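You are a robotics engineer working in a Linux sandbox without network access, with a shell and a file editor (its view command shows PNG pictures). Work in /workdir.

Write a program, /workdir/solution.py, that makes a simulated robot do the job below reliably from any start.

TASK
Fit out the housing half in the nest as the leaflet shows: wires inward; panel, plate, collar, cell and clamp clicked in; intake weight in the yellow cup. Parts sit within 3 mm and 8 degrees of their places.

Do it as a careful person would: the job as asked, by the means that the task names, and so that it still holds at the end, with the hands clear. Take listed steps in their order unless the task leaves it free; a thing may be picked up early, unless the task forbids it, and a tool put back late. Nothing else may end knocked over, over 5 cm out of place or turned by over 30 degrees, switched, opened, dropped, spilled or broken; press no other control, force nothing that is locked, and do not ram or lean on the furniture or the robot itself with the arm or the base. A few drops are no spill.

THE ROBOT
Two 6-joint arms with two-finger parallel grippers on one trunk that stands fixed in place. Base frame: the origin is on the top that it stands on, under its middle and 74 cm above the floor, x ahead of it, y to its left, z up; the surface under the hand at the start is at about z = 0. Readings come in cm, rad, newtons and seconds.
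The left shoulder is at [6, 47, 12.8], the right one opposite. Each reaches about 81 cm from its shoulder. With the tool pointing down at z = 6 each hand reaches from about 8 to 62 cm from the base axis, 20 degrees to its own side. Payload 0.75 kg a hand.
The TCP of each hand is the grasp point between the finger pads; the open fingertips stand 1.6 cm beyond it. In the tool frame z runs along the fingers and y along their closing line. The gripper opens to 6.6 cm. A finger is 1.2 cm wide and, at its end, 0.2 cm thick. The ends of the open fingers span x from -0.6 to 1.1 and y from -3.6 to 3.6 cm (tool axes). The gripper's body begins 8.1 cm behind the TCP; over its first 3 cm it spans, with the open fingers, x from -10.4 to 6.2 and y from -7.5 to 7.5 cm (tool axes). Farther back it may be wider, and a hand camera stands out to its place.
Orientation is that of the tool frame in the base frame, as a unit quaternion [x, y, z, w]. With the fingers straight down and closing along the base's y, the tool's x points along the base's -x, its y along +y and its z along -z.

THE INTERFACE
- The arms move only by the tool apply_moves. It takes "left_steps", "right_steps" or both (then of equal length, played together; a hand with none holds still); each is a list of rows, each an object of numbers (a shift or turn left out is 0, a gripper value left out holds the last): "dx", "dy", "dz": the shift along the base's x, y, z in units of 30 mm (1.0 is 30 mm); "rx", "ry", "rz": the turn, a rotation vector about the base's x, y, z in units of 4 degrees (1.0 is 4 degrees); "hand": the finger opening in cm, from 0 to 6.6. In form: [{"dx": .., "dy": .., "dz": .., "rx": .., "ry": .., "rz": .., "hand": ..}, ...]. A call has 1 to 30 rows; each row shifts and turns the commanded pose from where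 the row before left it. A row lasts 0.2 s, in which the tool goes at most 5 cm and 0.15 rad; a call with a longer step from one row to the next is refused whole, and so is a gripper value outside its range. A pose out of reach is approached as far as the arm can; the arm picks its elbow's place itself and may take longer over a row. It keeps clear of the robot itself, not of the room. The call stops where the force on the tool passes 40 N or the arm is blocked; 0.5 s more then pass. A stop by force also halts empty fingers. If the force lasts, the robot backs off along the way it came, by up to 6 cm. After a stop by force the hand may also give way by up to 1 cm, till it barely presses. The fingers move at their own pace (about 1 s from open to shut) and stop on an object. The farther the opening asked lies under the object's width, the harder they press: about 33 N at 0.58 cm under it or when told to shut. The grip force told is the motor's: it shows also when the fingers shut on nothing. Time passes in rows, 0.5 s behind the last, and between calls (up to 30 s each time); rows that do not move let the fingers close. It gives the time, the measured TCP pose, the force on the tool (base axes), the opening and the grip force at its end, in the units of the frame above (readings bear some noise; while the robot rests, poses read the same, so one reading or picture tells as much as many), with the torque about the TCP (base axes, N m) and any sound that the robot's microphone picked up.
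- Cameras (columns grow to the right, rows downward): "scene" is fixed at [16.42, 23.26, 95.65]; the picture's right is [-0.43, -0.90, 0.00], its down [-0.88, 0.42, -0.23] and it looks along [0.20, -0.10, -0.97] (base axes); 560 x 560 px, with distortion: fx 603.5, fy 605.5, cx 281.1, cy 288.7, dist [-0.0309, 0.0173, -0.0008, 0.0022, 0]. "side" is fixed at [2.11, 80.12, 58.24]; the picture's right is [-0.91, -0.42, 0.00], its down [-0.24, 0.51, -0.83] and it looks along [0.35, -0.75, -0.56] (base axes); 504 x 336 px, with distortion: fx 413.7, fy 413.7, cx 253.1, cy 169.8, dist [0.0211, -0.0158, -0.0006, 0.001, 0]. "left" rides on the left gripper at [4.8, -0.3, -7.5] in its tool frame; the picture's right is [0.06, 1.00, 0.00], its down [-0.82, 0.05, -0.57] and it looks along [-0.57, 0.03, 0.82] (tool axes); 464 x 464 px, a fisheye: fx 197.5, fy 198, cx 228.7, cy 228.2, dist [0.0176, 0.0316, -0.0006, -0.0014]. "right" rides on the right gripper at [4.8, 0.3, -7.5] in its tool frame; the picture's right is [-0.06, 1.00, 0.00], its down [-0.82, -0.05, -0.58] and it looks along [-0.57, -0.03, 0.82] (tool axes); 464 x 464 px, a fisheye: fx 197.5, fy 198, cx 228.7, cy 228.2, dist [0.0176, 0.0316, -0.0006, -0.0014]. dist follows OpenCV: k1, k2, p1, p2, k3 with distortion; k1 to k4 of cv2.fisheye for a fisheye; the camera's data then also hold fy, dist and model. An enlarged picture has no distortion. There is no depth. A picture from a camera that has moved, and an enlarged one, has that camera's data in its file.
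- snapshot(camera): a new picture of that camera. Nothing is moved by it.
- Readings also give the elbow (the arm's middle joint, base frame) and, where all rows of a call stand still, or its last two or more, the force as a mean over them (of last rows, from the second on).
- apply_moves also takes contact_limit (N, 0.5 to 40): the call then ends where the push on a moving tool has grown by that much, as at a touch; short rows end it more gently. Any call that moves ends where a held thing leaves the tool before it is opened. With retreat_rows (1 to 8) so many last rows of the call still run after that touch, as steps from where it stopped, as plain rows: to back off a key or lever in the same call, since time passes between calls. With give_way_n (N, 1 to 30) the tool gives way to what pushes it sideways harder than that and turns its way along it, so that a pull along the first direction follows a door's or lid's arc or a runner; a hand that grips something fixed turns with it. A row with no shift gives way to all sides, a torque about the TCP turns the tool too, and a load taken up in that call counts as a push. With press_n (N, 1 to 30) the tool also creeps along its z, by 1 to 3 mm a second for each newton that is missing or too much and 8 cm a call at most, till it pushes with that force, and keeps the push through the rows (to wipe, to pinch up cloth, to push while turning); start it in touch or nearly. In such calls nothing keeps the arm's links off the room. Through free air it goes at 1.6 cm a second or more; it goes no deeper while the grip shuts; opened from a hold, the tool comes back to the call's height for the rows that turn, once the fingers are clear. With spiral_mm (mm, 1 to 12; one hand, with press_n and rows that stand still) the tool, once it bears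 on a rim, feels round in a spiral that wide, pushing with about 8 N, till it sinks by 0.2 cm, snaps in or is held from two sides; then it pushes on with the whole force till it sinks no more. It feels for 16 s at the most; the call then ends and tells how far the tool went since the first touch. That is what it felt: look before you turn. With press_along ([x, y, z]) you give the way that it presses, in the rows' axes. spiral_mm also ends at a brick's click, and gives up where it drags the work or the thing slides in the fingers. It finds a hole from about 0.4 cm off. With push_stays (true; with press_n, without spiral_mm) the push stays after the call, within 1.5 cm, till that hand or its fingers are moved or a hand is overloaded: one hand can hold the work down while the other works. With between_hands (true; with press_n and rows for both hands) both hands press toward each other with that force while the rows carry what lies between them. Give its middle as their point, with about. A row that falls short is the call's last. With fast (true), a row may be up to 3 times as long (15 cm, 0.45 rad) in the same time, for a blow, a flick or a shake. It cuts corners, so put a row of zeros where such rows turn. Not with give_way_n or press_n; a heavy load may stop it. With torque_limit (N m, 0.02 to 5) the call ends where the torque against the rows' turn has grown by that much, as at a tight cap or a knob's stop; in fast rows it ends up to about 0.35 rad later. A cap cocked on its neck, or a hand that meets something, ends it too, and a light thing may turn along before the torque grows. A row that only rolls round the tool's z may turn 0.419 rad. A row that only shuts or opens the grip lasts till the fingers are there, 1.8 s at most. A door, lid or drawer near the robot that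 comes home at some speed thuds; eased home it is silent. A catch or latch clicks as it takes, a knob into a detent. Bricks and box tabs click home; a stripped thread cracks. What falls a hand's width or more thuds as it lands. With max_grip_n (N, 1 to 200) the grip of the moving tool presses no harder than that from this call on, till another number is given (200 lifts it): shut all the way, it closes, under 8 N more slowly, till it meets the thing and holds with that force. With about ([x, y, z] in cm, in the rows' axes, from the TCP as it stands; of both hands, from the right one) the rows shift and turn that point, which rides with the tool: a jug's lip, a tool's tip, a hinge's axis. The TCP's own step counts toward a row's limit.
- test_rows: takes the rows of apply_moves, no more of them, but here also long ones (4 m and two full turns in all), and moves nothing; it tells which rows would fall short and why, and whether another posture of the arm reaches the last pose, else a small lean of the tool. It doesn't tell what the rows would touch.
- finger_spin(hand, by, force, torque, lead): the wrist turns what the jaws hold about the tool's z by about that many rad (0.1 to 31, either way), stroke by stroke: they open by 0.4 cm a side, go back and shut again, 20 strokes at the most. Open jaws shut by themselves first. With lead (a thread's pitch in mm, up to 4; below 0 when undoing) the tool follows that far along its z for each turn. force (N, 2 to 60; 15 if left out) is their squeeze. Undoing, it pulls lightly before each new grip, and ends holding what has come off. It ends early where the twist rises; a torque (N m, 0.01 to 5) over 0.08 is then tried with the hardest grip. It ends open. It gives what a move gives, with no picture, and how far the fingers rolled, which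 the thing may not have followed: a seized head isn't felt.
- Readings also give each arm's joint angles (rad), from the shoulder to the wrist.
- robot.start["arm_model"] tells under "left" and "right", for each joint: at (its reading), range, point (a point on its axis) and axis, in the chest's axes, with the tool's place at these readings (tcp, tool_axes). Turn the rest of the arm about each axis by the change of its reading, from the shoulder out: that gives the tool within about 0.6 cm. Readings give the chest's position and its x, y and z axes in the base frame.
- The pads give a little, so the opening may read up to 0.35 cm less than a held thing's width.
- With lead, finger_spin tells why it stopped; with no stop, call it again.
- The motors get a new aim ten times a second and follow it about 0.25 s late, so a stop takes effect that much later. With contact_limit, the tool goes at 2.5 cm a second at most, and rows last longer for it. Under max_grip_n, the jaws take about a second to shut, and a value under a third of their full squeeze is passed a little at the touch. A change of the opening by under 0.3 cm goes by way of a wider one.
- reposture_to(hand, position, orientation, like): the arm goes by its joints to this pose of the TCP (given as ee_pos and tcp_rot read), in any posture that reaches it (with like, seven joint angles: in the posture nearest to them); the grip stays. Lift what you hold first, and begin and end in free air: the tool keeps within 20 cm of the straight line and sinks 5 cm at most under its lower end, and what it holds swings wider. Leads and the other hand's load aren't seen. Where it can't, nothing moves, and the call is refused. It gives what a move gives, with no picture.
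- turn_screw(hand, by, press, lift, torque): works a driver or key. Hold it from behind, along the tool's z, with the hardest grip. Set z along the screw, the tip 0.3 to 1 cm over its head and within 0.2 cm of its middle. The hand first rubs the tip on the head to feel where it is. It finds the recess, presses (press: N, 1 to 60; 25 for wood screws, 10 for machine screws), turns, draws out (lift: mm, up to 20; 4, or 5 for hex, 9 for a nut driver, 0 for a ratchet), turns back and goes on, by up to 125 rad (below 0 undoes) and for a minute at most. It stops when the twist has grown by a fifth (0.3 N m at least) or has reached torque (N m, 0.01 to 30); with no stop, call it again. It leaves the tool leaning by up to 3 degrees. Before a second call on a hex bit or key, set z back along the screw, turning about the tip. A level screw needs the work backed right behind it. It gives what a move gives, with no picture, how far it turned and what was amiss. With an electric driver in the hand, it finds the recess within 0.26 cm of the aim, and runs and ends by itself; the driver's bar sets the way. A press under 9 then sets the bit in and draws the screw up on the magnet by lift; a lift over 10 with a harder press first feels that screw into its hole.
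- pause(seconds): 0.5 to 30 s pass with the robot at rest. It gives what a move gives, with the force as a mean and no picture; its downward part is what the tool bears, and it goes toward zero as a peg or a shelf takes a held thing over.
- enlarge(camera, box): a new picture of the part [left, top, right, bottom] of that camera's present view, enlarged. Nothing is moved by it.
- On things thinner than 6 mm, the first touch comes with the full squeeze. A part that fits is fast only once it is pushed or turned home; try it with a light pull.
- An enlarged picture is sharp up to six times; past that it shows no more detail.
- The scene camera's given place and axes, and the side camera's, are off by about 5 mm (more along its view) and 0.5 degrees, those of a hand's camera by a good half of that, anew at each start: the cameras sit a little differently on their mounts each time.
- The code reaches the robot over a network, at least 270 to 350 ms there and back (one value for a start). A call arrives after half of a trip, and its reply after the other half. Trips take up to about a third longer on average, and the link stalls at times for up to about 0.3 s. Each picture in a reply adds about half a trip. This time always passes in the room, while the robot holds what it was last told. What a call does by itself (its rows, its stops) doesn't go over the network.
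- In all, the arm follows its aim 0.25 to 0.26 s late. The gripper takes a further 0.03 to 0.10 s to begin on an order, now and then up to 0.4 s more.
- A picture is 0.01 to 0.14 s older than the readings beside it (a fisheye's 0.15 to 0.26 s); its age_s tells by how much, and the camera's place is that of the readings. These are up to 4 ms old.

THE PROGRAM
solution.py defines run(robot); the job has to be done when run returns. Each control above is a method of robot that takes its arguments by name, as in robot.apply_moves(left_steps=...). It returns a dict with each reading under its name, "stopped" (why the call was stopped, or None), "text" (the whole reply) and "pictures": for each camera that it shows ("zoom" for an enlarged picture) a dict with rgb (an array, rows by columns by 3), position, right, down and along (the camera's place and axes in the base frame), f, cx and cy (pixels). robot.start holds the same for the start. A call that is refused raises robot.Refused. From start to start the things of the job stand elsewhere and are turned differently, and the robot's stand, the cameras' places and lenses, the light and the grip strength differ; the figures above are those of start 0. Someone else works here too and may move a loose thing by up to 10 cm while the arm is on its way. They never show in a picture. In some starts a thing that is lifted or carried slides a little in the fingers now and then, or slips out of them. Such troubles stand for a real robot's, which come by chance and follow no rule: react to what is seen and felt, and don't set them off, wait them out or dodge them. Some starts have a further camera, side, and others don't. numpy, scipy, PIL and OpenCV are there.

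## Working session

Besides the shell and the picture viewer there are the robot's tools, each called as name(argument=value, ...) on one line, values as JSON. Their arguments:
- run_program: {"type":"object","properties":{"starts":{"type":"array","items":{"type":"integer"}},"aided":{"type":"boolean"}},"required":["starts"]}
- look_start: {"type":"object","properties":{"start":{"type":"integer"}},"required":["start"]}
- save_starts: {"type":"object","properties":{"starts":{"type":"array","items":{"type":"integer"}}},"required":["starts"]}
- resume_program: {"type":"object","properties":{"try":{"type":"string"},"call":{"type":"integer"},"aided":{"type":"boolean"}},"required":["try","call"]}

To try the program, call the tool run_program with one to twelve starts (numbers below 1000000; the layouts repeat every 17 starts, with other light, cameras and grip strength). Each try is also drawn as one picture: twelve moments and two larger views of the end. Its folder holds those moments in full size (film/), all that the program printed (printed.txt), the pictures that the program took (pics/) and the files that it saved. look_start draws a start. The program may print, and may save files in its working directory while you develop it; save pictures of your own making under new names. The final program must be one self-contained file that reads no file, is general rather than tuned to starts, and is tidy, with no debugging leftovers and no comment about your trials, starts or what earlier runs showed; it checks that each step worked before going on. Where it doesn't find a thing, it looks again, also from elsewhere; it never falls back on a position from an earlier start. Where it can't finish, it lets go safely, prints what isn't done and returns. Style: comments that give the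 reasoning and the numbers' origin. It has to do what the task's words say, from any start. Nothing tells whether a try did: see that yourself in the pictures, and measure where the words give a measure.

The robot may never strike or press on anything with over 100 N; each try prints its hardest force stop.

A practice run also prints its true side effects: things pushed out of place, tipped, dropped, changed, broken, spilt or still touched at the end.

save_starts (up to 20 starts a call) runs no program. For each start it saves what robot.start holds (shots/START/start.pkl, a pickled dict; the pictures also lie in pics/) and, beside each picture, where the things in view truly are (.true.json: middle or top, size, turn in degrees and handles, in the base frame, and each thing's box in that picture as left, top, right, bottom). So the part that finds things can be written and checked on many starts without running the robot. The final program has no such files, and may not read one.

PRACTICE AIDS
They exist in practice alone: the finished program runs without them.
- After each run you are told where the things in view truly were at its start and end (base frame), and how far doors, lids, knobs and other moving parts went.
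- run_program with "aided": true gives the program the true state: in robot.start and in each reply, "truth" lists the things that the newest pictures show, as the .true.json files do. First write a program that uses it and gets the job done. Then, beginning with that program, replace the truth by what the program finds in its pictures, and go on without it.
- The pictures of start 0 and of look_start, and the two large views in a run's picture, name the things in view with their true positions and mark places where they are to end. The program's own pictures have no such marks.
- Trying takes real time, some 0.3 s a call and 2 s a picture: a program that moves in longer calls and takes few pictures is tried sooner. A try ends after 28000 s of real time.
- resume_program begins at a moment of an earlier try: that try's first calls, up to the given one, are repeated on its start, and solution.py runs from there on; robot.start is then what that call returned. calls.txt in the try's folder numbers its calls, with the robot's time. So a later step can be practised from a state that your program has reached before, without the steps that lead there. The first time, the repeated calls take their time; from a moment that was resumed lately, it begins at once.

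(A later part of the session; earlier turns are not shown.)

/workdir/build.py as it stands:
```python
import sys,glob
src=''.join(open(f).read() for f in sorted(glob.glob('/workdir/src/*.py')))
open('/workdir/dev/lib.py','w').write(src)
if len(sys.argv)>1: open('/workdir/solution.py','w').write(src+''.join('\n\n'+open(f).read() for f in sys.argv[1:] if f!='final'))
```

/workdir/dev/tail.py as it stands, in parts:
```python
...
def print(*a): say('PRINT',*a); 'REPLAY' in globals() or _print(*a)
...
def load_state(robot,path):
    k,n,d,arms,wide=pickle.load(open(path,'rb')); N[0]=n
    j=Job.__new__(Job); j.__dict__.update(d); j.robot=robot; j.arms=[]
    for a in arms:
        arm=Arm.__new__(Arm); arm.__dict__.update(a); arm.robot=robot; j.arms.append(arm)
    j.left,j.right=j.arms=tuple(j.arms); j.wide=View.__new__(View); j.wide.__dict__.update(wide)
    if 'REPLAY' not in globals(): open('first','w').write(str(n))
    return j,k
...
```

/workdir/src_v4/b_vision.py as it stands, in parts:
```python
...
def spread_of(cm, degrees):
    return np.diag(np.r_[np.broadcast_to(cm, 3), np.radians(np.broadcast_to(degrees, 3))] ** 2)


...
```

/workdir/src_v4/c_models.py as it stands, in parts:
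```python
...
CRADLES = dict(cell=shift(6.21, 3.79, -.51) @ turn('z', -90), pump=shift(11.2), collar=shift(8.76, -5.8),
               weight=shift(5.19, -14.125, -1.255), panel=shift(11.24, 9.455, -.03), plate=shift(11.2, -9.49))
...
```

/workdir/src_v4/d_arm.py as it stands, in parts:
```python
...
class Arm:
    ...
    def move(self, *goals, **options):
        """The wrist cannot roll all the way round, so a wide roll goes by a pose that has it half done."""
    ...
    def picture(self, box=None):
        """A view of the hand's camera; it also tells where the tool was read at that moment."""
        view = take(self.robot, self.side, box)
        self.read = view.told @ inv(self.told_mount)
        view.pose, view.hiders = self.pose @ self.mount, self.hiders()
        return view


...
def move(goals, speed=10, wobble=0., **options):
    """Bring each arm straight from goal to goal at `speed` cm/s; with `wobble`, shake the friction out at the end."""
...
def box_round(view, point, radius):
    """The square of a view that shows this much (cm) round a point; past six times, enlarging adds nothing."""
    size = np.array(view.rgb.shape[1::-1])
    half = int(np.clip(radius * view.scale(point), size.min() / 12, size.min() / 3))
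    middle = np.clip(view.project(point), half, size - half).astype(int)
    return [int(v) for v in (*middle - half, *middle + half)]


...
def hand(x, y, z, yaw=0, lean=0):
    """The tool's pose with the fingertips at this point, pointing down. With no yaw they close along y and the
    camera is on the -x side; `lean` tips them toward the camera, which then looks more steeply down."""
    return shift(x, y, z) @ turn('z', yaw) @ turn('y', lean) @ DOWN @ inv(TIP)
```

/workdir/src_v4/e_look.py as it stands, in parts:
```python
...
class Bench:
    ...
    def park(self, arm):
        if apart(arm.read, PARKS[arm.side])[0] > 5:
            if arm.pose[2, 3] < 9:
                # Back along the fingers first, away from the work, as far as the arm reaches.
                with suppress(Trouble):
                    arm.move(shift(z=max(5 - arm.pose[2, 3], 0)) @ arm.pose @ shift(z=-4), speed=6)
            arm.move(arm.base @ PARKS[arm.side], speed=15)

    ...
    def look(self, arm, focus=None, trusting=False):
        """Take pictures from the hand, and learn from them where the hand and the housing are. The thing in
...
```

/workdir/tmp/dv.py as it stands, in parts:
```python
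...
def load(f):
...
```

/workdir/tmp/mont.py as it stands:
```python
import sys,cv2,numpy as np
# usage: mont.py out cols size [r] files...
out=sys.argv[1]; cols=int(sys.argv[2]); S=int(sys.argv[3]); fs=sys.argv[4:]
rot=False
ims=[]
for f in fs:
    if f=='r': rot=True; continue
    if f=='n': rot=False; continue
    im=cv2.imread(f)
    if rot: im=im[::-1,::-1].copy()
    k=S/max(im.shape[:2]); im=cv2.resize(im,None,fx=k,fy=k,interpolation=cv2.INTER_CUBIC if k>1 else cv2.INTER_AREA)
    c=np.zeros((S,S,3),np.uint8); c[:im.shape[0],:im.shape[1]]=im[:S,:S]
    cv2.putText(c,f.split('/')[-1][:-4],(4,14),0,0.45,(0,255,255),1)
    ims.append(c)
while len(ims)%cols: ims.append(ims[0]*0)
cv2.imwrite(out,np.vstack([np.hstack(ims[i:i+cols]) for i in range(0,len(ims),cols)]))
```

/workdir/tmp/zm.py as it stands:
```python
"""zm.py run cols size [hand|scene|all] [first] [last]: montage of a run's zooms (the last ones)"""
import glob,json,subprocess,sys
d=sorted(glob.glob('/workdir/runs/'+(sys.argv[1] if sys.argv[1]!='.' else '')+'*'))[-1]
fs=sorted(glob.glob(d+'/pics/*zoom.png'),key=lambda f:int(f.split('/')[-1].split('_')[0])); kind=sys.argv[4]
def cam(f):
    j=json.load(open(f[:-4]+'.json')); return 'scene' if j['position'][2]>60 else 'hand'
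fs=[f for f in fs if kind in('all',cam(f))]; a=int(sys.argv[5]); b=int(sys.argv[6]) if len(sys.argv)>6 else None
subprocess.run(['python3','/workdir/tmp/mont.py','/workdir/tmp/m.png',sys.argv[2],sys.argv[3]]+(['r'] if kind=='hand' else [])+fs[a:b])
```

```bash
cd /workdir && awk '/STEP seat_panel/{f=1} f' runs/029_start6/log.txt | grep -E "v2|STEP" | cut -c1-22 | tr '\n' ';'; ls runs/029_start6 runs/029_start16 | tr '\n' ' '; python3 tmp/zm.py 029_start6 4 300 hand -8
```

```text
runs/029_start16: calls.pkl calls.txt film film.png log.txt pics printed.txt solution.py state_106.pkl state_107.pkl state_132.pkl state_133.pkl state_136.pkl state_165.pkl state_166.pkl state_19.pkl state_192.pkl state_193.pkl state_37.pkl state_55.pkl state_56.pkl state_96.pkl  runs/029_start6: calls.pkl calls.txt film film.png log.txt pics printed.txt solution.py state_118.pkl state_125.pkl state_126.pkl state_151.pkl state_152.pkl state_155.pkl state_180.pkl state_181.pkl state_22.pkl state_230.pkl state_231.pkl state_40.pkl state_58.pkl state_59.pkl 
```

View /workdir/tmp/m.png

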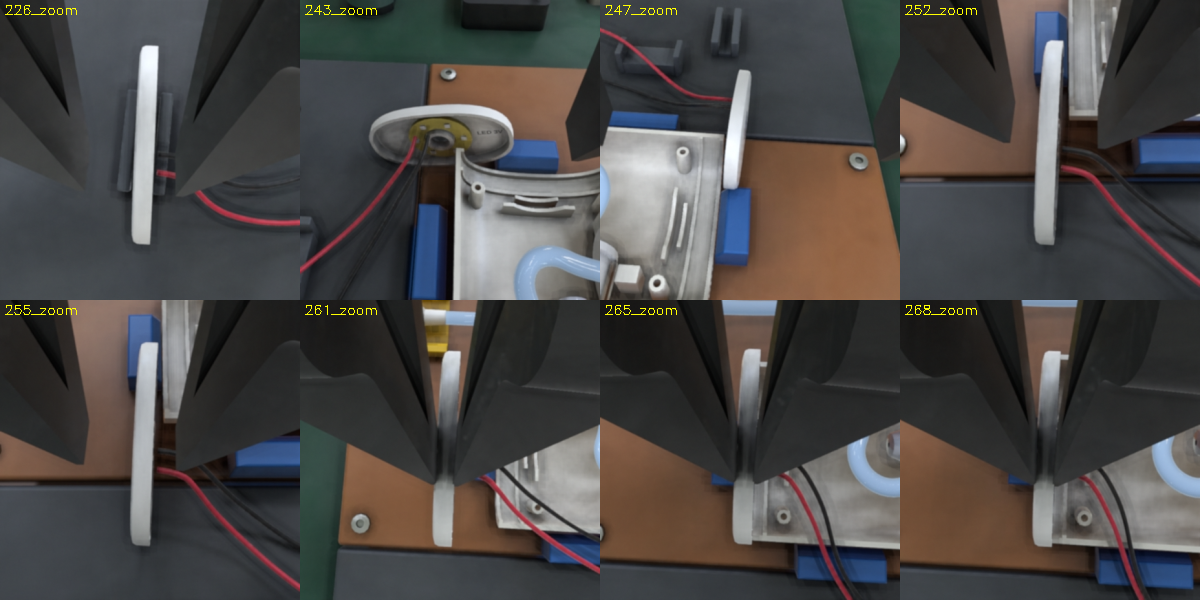

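```bash
cd /workdir && cat tmp/ps.py; P=collar python3 tmp/ps.py 029 030 | cut -c1-150; grep -h "press" runs/029*/log.txt runs/030*/log.txt | awk '{print $3,$4}' | sort | uniq -c; grep -n "STEP" runs/029_start16/log.txt | cut -d: -f2 | tr '\n' ';'
```

```text
"""press statistics: part relative to its place in the housing before/after each press (truth), tool offset"""
import pickle,glob,re,sys,numpy as np
K=dict(housing='bare housing half',panel='leaded switch panel',plate='leaded lamp plate',cell='leaded battery cell',collar='piped bottle collar',clamp='pump clamp')
PL=dict(cell=(-9.9,8.2,-.5),collar=(-2.5,-5.8,0),clamp=(0,1.3,.4),panel=(0,9.4,0),plate=(0,-9.5,0))
rows={k:[] for k in PL}
for d in sorted(sum((glob.glob('/workdir/runs/'+a+'*') for a in sys.argv[1:]),[])):
    try: C=pickle.load(open(d+'/calls.pkl','rb'))
    except: continue
    off=int(open(d+'/first').read()) if glob.glob(d+'/first') else 0
    def rel(i):
        T={t['name']:t for t in C[i-off][2].get('truth') or []}
        if K['housing'] not in T: return {}
        h=T[K['housing']]; a=np.radians(h['yaw']+90); R=np.array([[np.cos(a),-np.sin(a),0],[np.sin(a),np.cos(a),0],[0,0,1]])
        return {k:R.T@(np.array(T[K[k]]['centre'])-h['centre'])+[-6,0,-1]-PL[k] for k in PL if K[k] in T}
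    step=None
    for l in open(d+'/log.txt'):
        m=re.search(r'STEP.* seat_(\w+)',l)
        if m: step=m[1]
        m=re.match(r'\s*(\d+) press (\d+) (\w+) off \[(.*?)\]',l)
        if m and step in PL:
            i=int(m[1]); b,a=rel(i-1).get(step),rel(i).get(step)
            f=lambda v:'?' if v is None else ' '.join(f'{x:+.1f}' for x in v)
            rows[step].append(f"{d[14:17]}/{d.split('start')[1]:2} {m[2]:>2} {m[3][0]} pre {f(b)} post {f(a)} tool {' '.join(f'{float(x):+.2f}' for x in m[4].split())}".replace('+0.0 ','0 ').replace('-0.0 ','0 '))
for k,r in rows.items():
    print(k,len(r))
    if k in (sys.stdin.read() if False else __import__('os').environ.get('P','collar')): print('\n'.join(r))
    T=np.array([[float(x) for x in s.split('tool')[1].split()] for s in r if s.split()[1]=='9']); print('  tool mean',T.mean(0).round(2),'sd',T.std(0).round(2),'first press ok',np.mean([s.split()[2]=='T' for s in r if s.split()[1]=='9']).round(2))
cell 17
  tool mean [0.05 0.11 0.  ] sd [0.07 0.06 0.09] first press ok 0.79
collar 18
029/0   9 T pre +0.2 -0.1 +0.9 post 0 0 -0.1 tool -0.15 +0.06 +0.02
029/16  9 T pre +0.2 +0.2 +0.8 post 0 -0.1 -0.1 tool -0.15 -0.00 +0.15
029/5   9 T pre +0.2 +0.3 +1.2 post 0 0 -0.1 tool -0.08 -0.14 +0.03
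029/6   9 F pre 0 0 +0.9 post -0.3 0 +0.2 tool -0.17 +0.03 +0.19
029/6  14 F pre -0.3 0 +0.2 post -0.3 0 +0.2 tool -0.17 +0.00 +0.19
029/6   9 T pre -0.1 +0.1 +0.7 post 0 0 0 tool +0.08 +0.02 +0.22
029/7   9 T pre +0.3 -0.1 +1.0 post 0 -0.1 0 tool -0.26 -0.09 -0.01
029/9   9 T pre +0.1 +0.1 +0.8 post 0 0 0 tool -0.07 -0.20 +0.10
030/10  9 T pre +0.1 +0.1 +0.9 post +0.1 0 -0.1 tool -0.11 -0.02 +0.00
030/11  9 T pre +0.3 +0.1 +0.5 post 0 0 0 tool -0.13 -0.06 +0.32
030/12  9 F pre -0.1 +0.1 +1.1 post -0.3 -0.1 +0.2 tool -0.16 +0.05 +0.17
030/12 14 F pre -0.3 -0.1 +0.2 post -0.2 0 +0.2 tool -0.11 +0.01 +0.13
030/12  9 F pre 0 0 +1.0 post -0.4 0 +0.2 tool -0.41 -0.00 +0.12
030/12 14 F pre -0.4 0 +0.2 post -0.3 -0.1 +0.2 tool -0.22 +0.12 +0.17
030/2   9 T pre +0.2 0 +0.7 post +0.1 +0.1 0 tool -0.11 -0.05 +0.19
030/3   9 T pre +0.2 -0.1 +1.0 post 0 0 -0.1 tool -0.16 -0.08 -0.12
030/4   9 T pre +0.2 0 +0.8 post 0 0 -0.1 tool -0.08 -0.08 +0.06
030/8   9 T pre 0 0 +1.1 post 0 0 0 tool -0.11 -0.08 -0.16
  tool mean [-0.14 -0.04  0.09] sd [0.1  0.07 0.13] first press ok 0.8
clamp 13
  tool mean [-0.03 -0.01  0.05] sd [0.06 0.07 0.15] first press ok 0.82
panel 8
  tool mean [0.03 0.02 0.26] sd [0.13 0.08 0.24] first press ok 0.67
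plate 2
  tool mean [-0.02  0.1   0.09] sd [0.02 0.04 0.  ] first press ok 1.0
      6 14 False
      4 14 True
     10 9 False
     38 9 True
  0 STEP 0 begin; 19 STEP 1 seat_housing; 37 STEP 2 seat_cell; 55 STEP 3 keep_housing; 56 STEP 4 seat_collar; 96 STEP 5 seat_pump;106 STEP 6 keep_housing;107 STEP 7 seat_clamp;132 STEP 8 keep_housing;133 STEP 9 seat_weight;136 STEP 10 seat_panel;165 STEP 11 keep_housing;166 STEP 12 seat_plate;192 STEP 13 true_housing;
```

```bash
cd /workdir && cat > tmp/main.py <<'E'
def main(robot):
    j,k=load_state(robot,'/workdir/runs/029_start16/state_136.pkl')
    a=j.left
    a.move(hand(-2,-3,9,-90),hand(11,15,3,-90,-15),speed=12,gap=5.6); j.look(a); a.picture(box_round(j.near,CRADLES['panel'][:3,3],4))
    a.move(hand(5,5,9,-90),speed=12)
    for yaw,leans in ((0,(0,-20,-35,-45)),(180,(0,20,36))):
        a.move(hand(-11,-7,8,yaw),speed=12)
        for lean in leans:
            try:
                a.move(hand(-11,-7,-1,yaw,lean),speed=6,wobble=1.3); j.look(a)
                a.move(hand(-11,-7,-3.1,yaw,lean),speed=2,wobble=.8); a.doubt[6:,6:]+=spread_of(.2,.5); j.look(a); j.look(a)
                T=a.pose; n=T[2,:3]
                print(yaw,lean,'up in tool',n.round(2),'plane at',round(-2-T[2,3],2),'corners',[round(float(n@[x,0,1.6]),2) for x in (-.6,.1,.6,1.1)],'F',a.force)
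            except Trouble as e: print(yaw,lean,e)
            a.move(hand(-11,-7,0,yaw,lean),speed=4)
    a.move(hand(-11,-7,8,180),speed=8); j.park(a)
    r=j.right; r.move(hand(5,-22,14,90),hand(10,-15,4,90,-10),speed=12); j.look(r); r.picture(box_round(j.near,CRADLES['plate'][:3,3],4))
E
python3 build.py dev/tail.py tmp/main.py
```

```text
(no output)
```

resume_program(try="029_start16", call=136, aided=true)

```text
start 16: the program ran to its end; ended at 539 s after 52 calls; force stops 1, the hardest at 40 N; side effects: none; picture: runs/031_start16/film.png
truly, at the start (base frame, cm): bare housing half middle [39.5, 35.4, 0.8], turned -109.0 degrees; leaded pump middle [46.7, 9.7, 3.0], turned -90.0 degrees; piped intake weight middle [40.7, -3.6, 1.7], turned 90.0 degrees; leaded switch panel middle [46.7, 19.4, 3.0], turned -90.0 degrees; leaded lamp plate middle [46.7, 0.5, 3.0], turned -90.0 degrees; leaded battery cell middle [41.7, 13.8, 2.5], turned -180.0 degrees; piped bottle collar middle [44.3, 4.2, 3.0], turned -90.0 degrees; pump clamp middle [23.4, 32.5, 1.3], turned -86.0 degrees; short intake tube middle [41.2, 1.4, 2.0]; crank case middle [35.5, -13.5, 3.6], turned -90.0 degrees; short feed tube middle [46.9, 5.0, 3.3]; large motor middle [44.0, -13.5, 3.2], turned -90.0 degrees; black cell wire middle [43.6, 11.7, 1.7]; diaphragm holder middle [27.0, -16.5, 0.7], turned -90.0 degrees; red cell wire middle [43.4, 12.2, 1.7]; wobble plate middle [37.0, -21.5, 0.9], turned -90.0 degrees
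truly, at the end (base frame, cm): bare housing half middle [29.4, 10.1, 2.0], turned -91.0 degrees; leaded pump middle [35.4, 9.9, 3.0], turned -91.0 degrees; piped intake weight middle [29.4, -3.6, 1.7], turned 91.0 degrees; leaded switch panel middle [46.7, 19.4, 3.0], turned -90.0 degrees; leaded lamp plate middle [46.7, 0.5, 3.0], turned -90.0 degrees; leaded battery cell middle [41.7, 14.4, 2.5], turned 180.0 degrees; piped bottle collar middle [32.9, 4.3, 3.0], turned -90.0 degrees; pump clamp middle [35.4, 11.4, 3.4], turned -90.0 degrees; large motor middle [44.0, -13.5, 3.2], turned -90.0 degrees; short feed tube middle [35.6, 5.1, 3.3]; crank case middle [35.5, -13.5, 3.6], turned -90.0 degrees; black cell wire middle [43.5, 11.9, 1.7]; short intake tube middle [29.9, 1.5, 2.0]; black lamp wire middle [51.1, 11.0, 1.9]; red lamp wire middle [51.7, 10.9, 1.7]; red cell wire middle [43.3, 12.4, 1.7]
0 0 up in tool [-0.   -0.02 -1.  ] plane at -1.54 corners [-1.6, -1.6, -1.6, -1.6] F [-3.5  8.8 10.8]
0 -20 up in tool [-0.35 -0.02 -0.94] plane at -1.88 corners [-1.29, -1.53, -1.71, -1.88] F [-4.5 10.8 14. ]
0 -35 up in tool [-0.59 -0.01 -0.81] plane at -1.94 corners [-0.94, -1.35, -1.65, -1.94] F [-4.1  4.5 19.1]
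0 -45 stopped in row 12 (left hand): the force on the tool passed its limit at 40 N (the readings are from after the stop); the commanded pose is now the measured one
180 0 up in tool [ 0.01  0.01 -1.  ] plane at -1.58 corners [-1.6, -1.6, -1.6, -1.59] F [-5.4  6.6 13.5]
180 20 up in tool [ 0.35  0.   -0.94] plane at -1.41 corners [-1.71, -1.46, -1.28, -1.11] F [-2.7  2.9 16.2]
180 36 up in tool [ 0.6  0.  -0.8] plane at -1.19 corners [-1.64, -1.22, -0.92, -0.62] F [-6.2 13.9 18.6]
```

```bash
cd /workdir && grep -n "" runs/031_start16/calls.txt | sed -n '20,34p' | cut -c1-110; ls runs/031_start16/film runs/031_start16/pics | tr '\n' ' '; python3 - <<'E'
import pickle
C=pickle.load(open('/workdir/runs/031_start16/calls.pkl','rb'))
for i,(n,k,r) in enumerate(C):
    if n=='apply_moves' and 20<i<30: print(i,len(k['left_steps']),r['t'],r['left_ee_pos'],r['left_ft_force'],r['left_moment'],r['left_joint angles'],r['stopped'] and 'STOP')
E
```

```text
20:20 51.6 s apply_moves
21:21 53.4 s apply_moves
22:22 53.7 s snapshot
23:23 60.8 s apply_moves
24:24 61.0 s snapshot
25:25 73.3 s apply_moves
26:26 74.8 s apply_moves
27:27 76.8 s apply_moves
28:28 83.7 s apply_moves
29:29 87.1 s apply_moves
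30:30 87.4 s snapshot
31:31 93.4 s apply_moves
32:32 93.6 s snapshot
33:33 99.2 s apply_moves
34:34 104.1 s apply_moves
runs/031_start16/film: 00_0s.png 01_36s.png 02_61s.png 03_99s.png 04_123s.png 05_160s.png 06_191s.png 07_241s.png 08_285s.png 09_366s.png 10_437s.png 11_539s.png  runs/031_start16/pics: 170_zoom.json 170_zoom.png 172_left.json 172_left.png 173_zoom.json 173_zoom.png 177_left.json 177_left.png 180_left.json 180_left.png 181_left.json 181_left.png 184_left.json 184_left.png 186_left.json 186_left.png 187_left.json 187_left.png 191_left.json 191_left.png 193_left.json 193_left.png 194_left.json 194_left.png 198_left.json 198_left.png 204_left.json 204_left.png 207_left.json 207_left.png 208_left.json 208_left.png 211_left.json 211_left.png 213_left.json 213_left.png 214_left.json 214_left.png 217_left.json 217_left.png 220_left.json 220_left.png 221_left.json 221_left.png 226_right.json 226_right.png 227_zoom.json 227_zoom.png 23 4 455.5 [22.7, 1.96, 2.81] [-0.5, -1.8, -6.3] [-0.37, 0.07, -0.21] [1.463, 0.518, 0.0, 1.655, -0.764, 1.009, 1.78] None
24 22 460.7 [22.37, 1.72, 2.66] [-1.5, 1.3, 2.6] [-0.24, -0.01, -0.17] [1.525, 0.557, 0.0, 1.684, -0.965, 1.056, 1.986] None
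26 23 465.3 [22.23, 1.54, 2.64] [0.4, 1.4, 0.7] [-0.19, 0.25, -0.13] [1.534, 0.56, 0.0, 1.691, -0.993, 1.052, 1.997] STOP
27 2 466.5 [22.32, 1.96, 3.04] [0.3, -1.4, -8.3] [-0.21, 0.06, -0.28] [1.527, 0.55, 0.0, 1.679, -0.951, 1.077, 1.95] None
28 30 473.7 [23.69, 2.18, 11.92] [-4.1, 12.9, -2.9] [-0.32, -0.05, 0.04] [1.201, 0.483, 0.0, 1.244, -0.014, 1.445, -1.887] None
29 1 474.7 [23.79, 2.11, 12.07] [-3.7, 11.9, -3.1] [-0.41, -0.04, 0.04] [1.201, 0.483, 0.0, 1.239, -0.019, 1.449, -1.997] None
```

```bash
cd /workdir/runs/031_start16 && python3 ../../tmp/mont.py ../../tmp/m.png 4 400 r pics/173_zoom.png pics/227_zoom.png pics/198_left.png n film/11_539s.png; ls pics/*zoom.png; python3 -c "
import pickle;s=pickle.load(open('/workdir/shots/3/start.pkl','rb'));print(s['text'][:50]); print({k:v for k,v in s['arm_model']['left'].items()})"
```

```text
pics/170_zoom.png
pics/173_zoom.png
pics/227_zoom.png
t: 0.0
left_ee_pos: [33.31, 25.23, 24.38]
left_tcp
{'at': [0.67317, -0.02304, 0.0, 1.54619, -0.00035, 1.63433, 0.67038], 'range': [[-3.05433, 3.05433], [-1.81514, 1.22173], [0.0, 0.0], [0.03491, 3.10669], [-3.05433, 3.05433], [-1.8326, 2.19911], [-3.05433, 3.05433]], 'point': [[6.0, 47.0, -4.8], [6.0, 47.0, 0.0], [6.0, 47.0, 0.0], [10.11, 43.72, 30.13], [25.73, 31.26, 31.09], [33.54, 25.04, 31.56], [33.41, 25.14, 21.09]], 'axis': [[0.0, 0.0, -1.0], [0.6235, 0.7818, 0.0], [0.0, 0.0, 0.0], [0.6235, 0.7818, 0.0], [-0.7809, 0.6228, -0.0477], [0.6235, 0.7818, 0.0004], [0.0121, -0.0101, 0.9999]], 'slides': [False, False, False, False, False, False, False], 'tcp': [33.31, 25.24, 11.59], 'tool_axes': [[-0.9999, 0.002, 0.0113], [0.0021, 0.9999, 0.0101], [-0.0113, 0.0101, -0.9999]]}
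```

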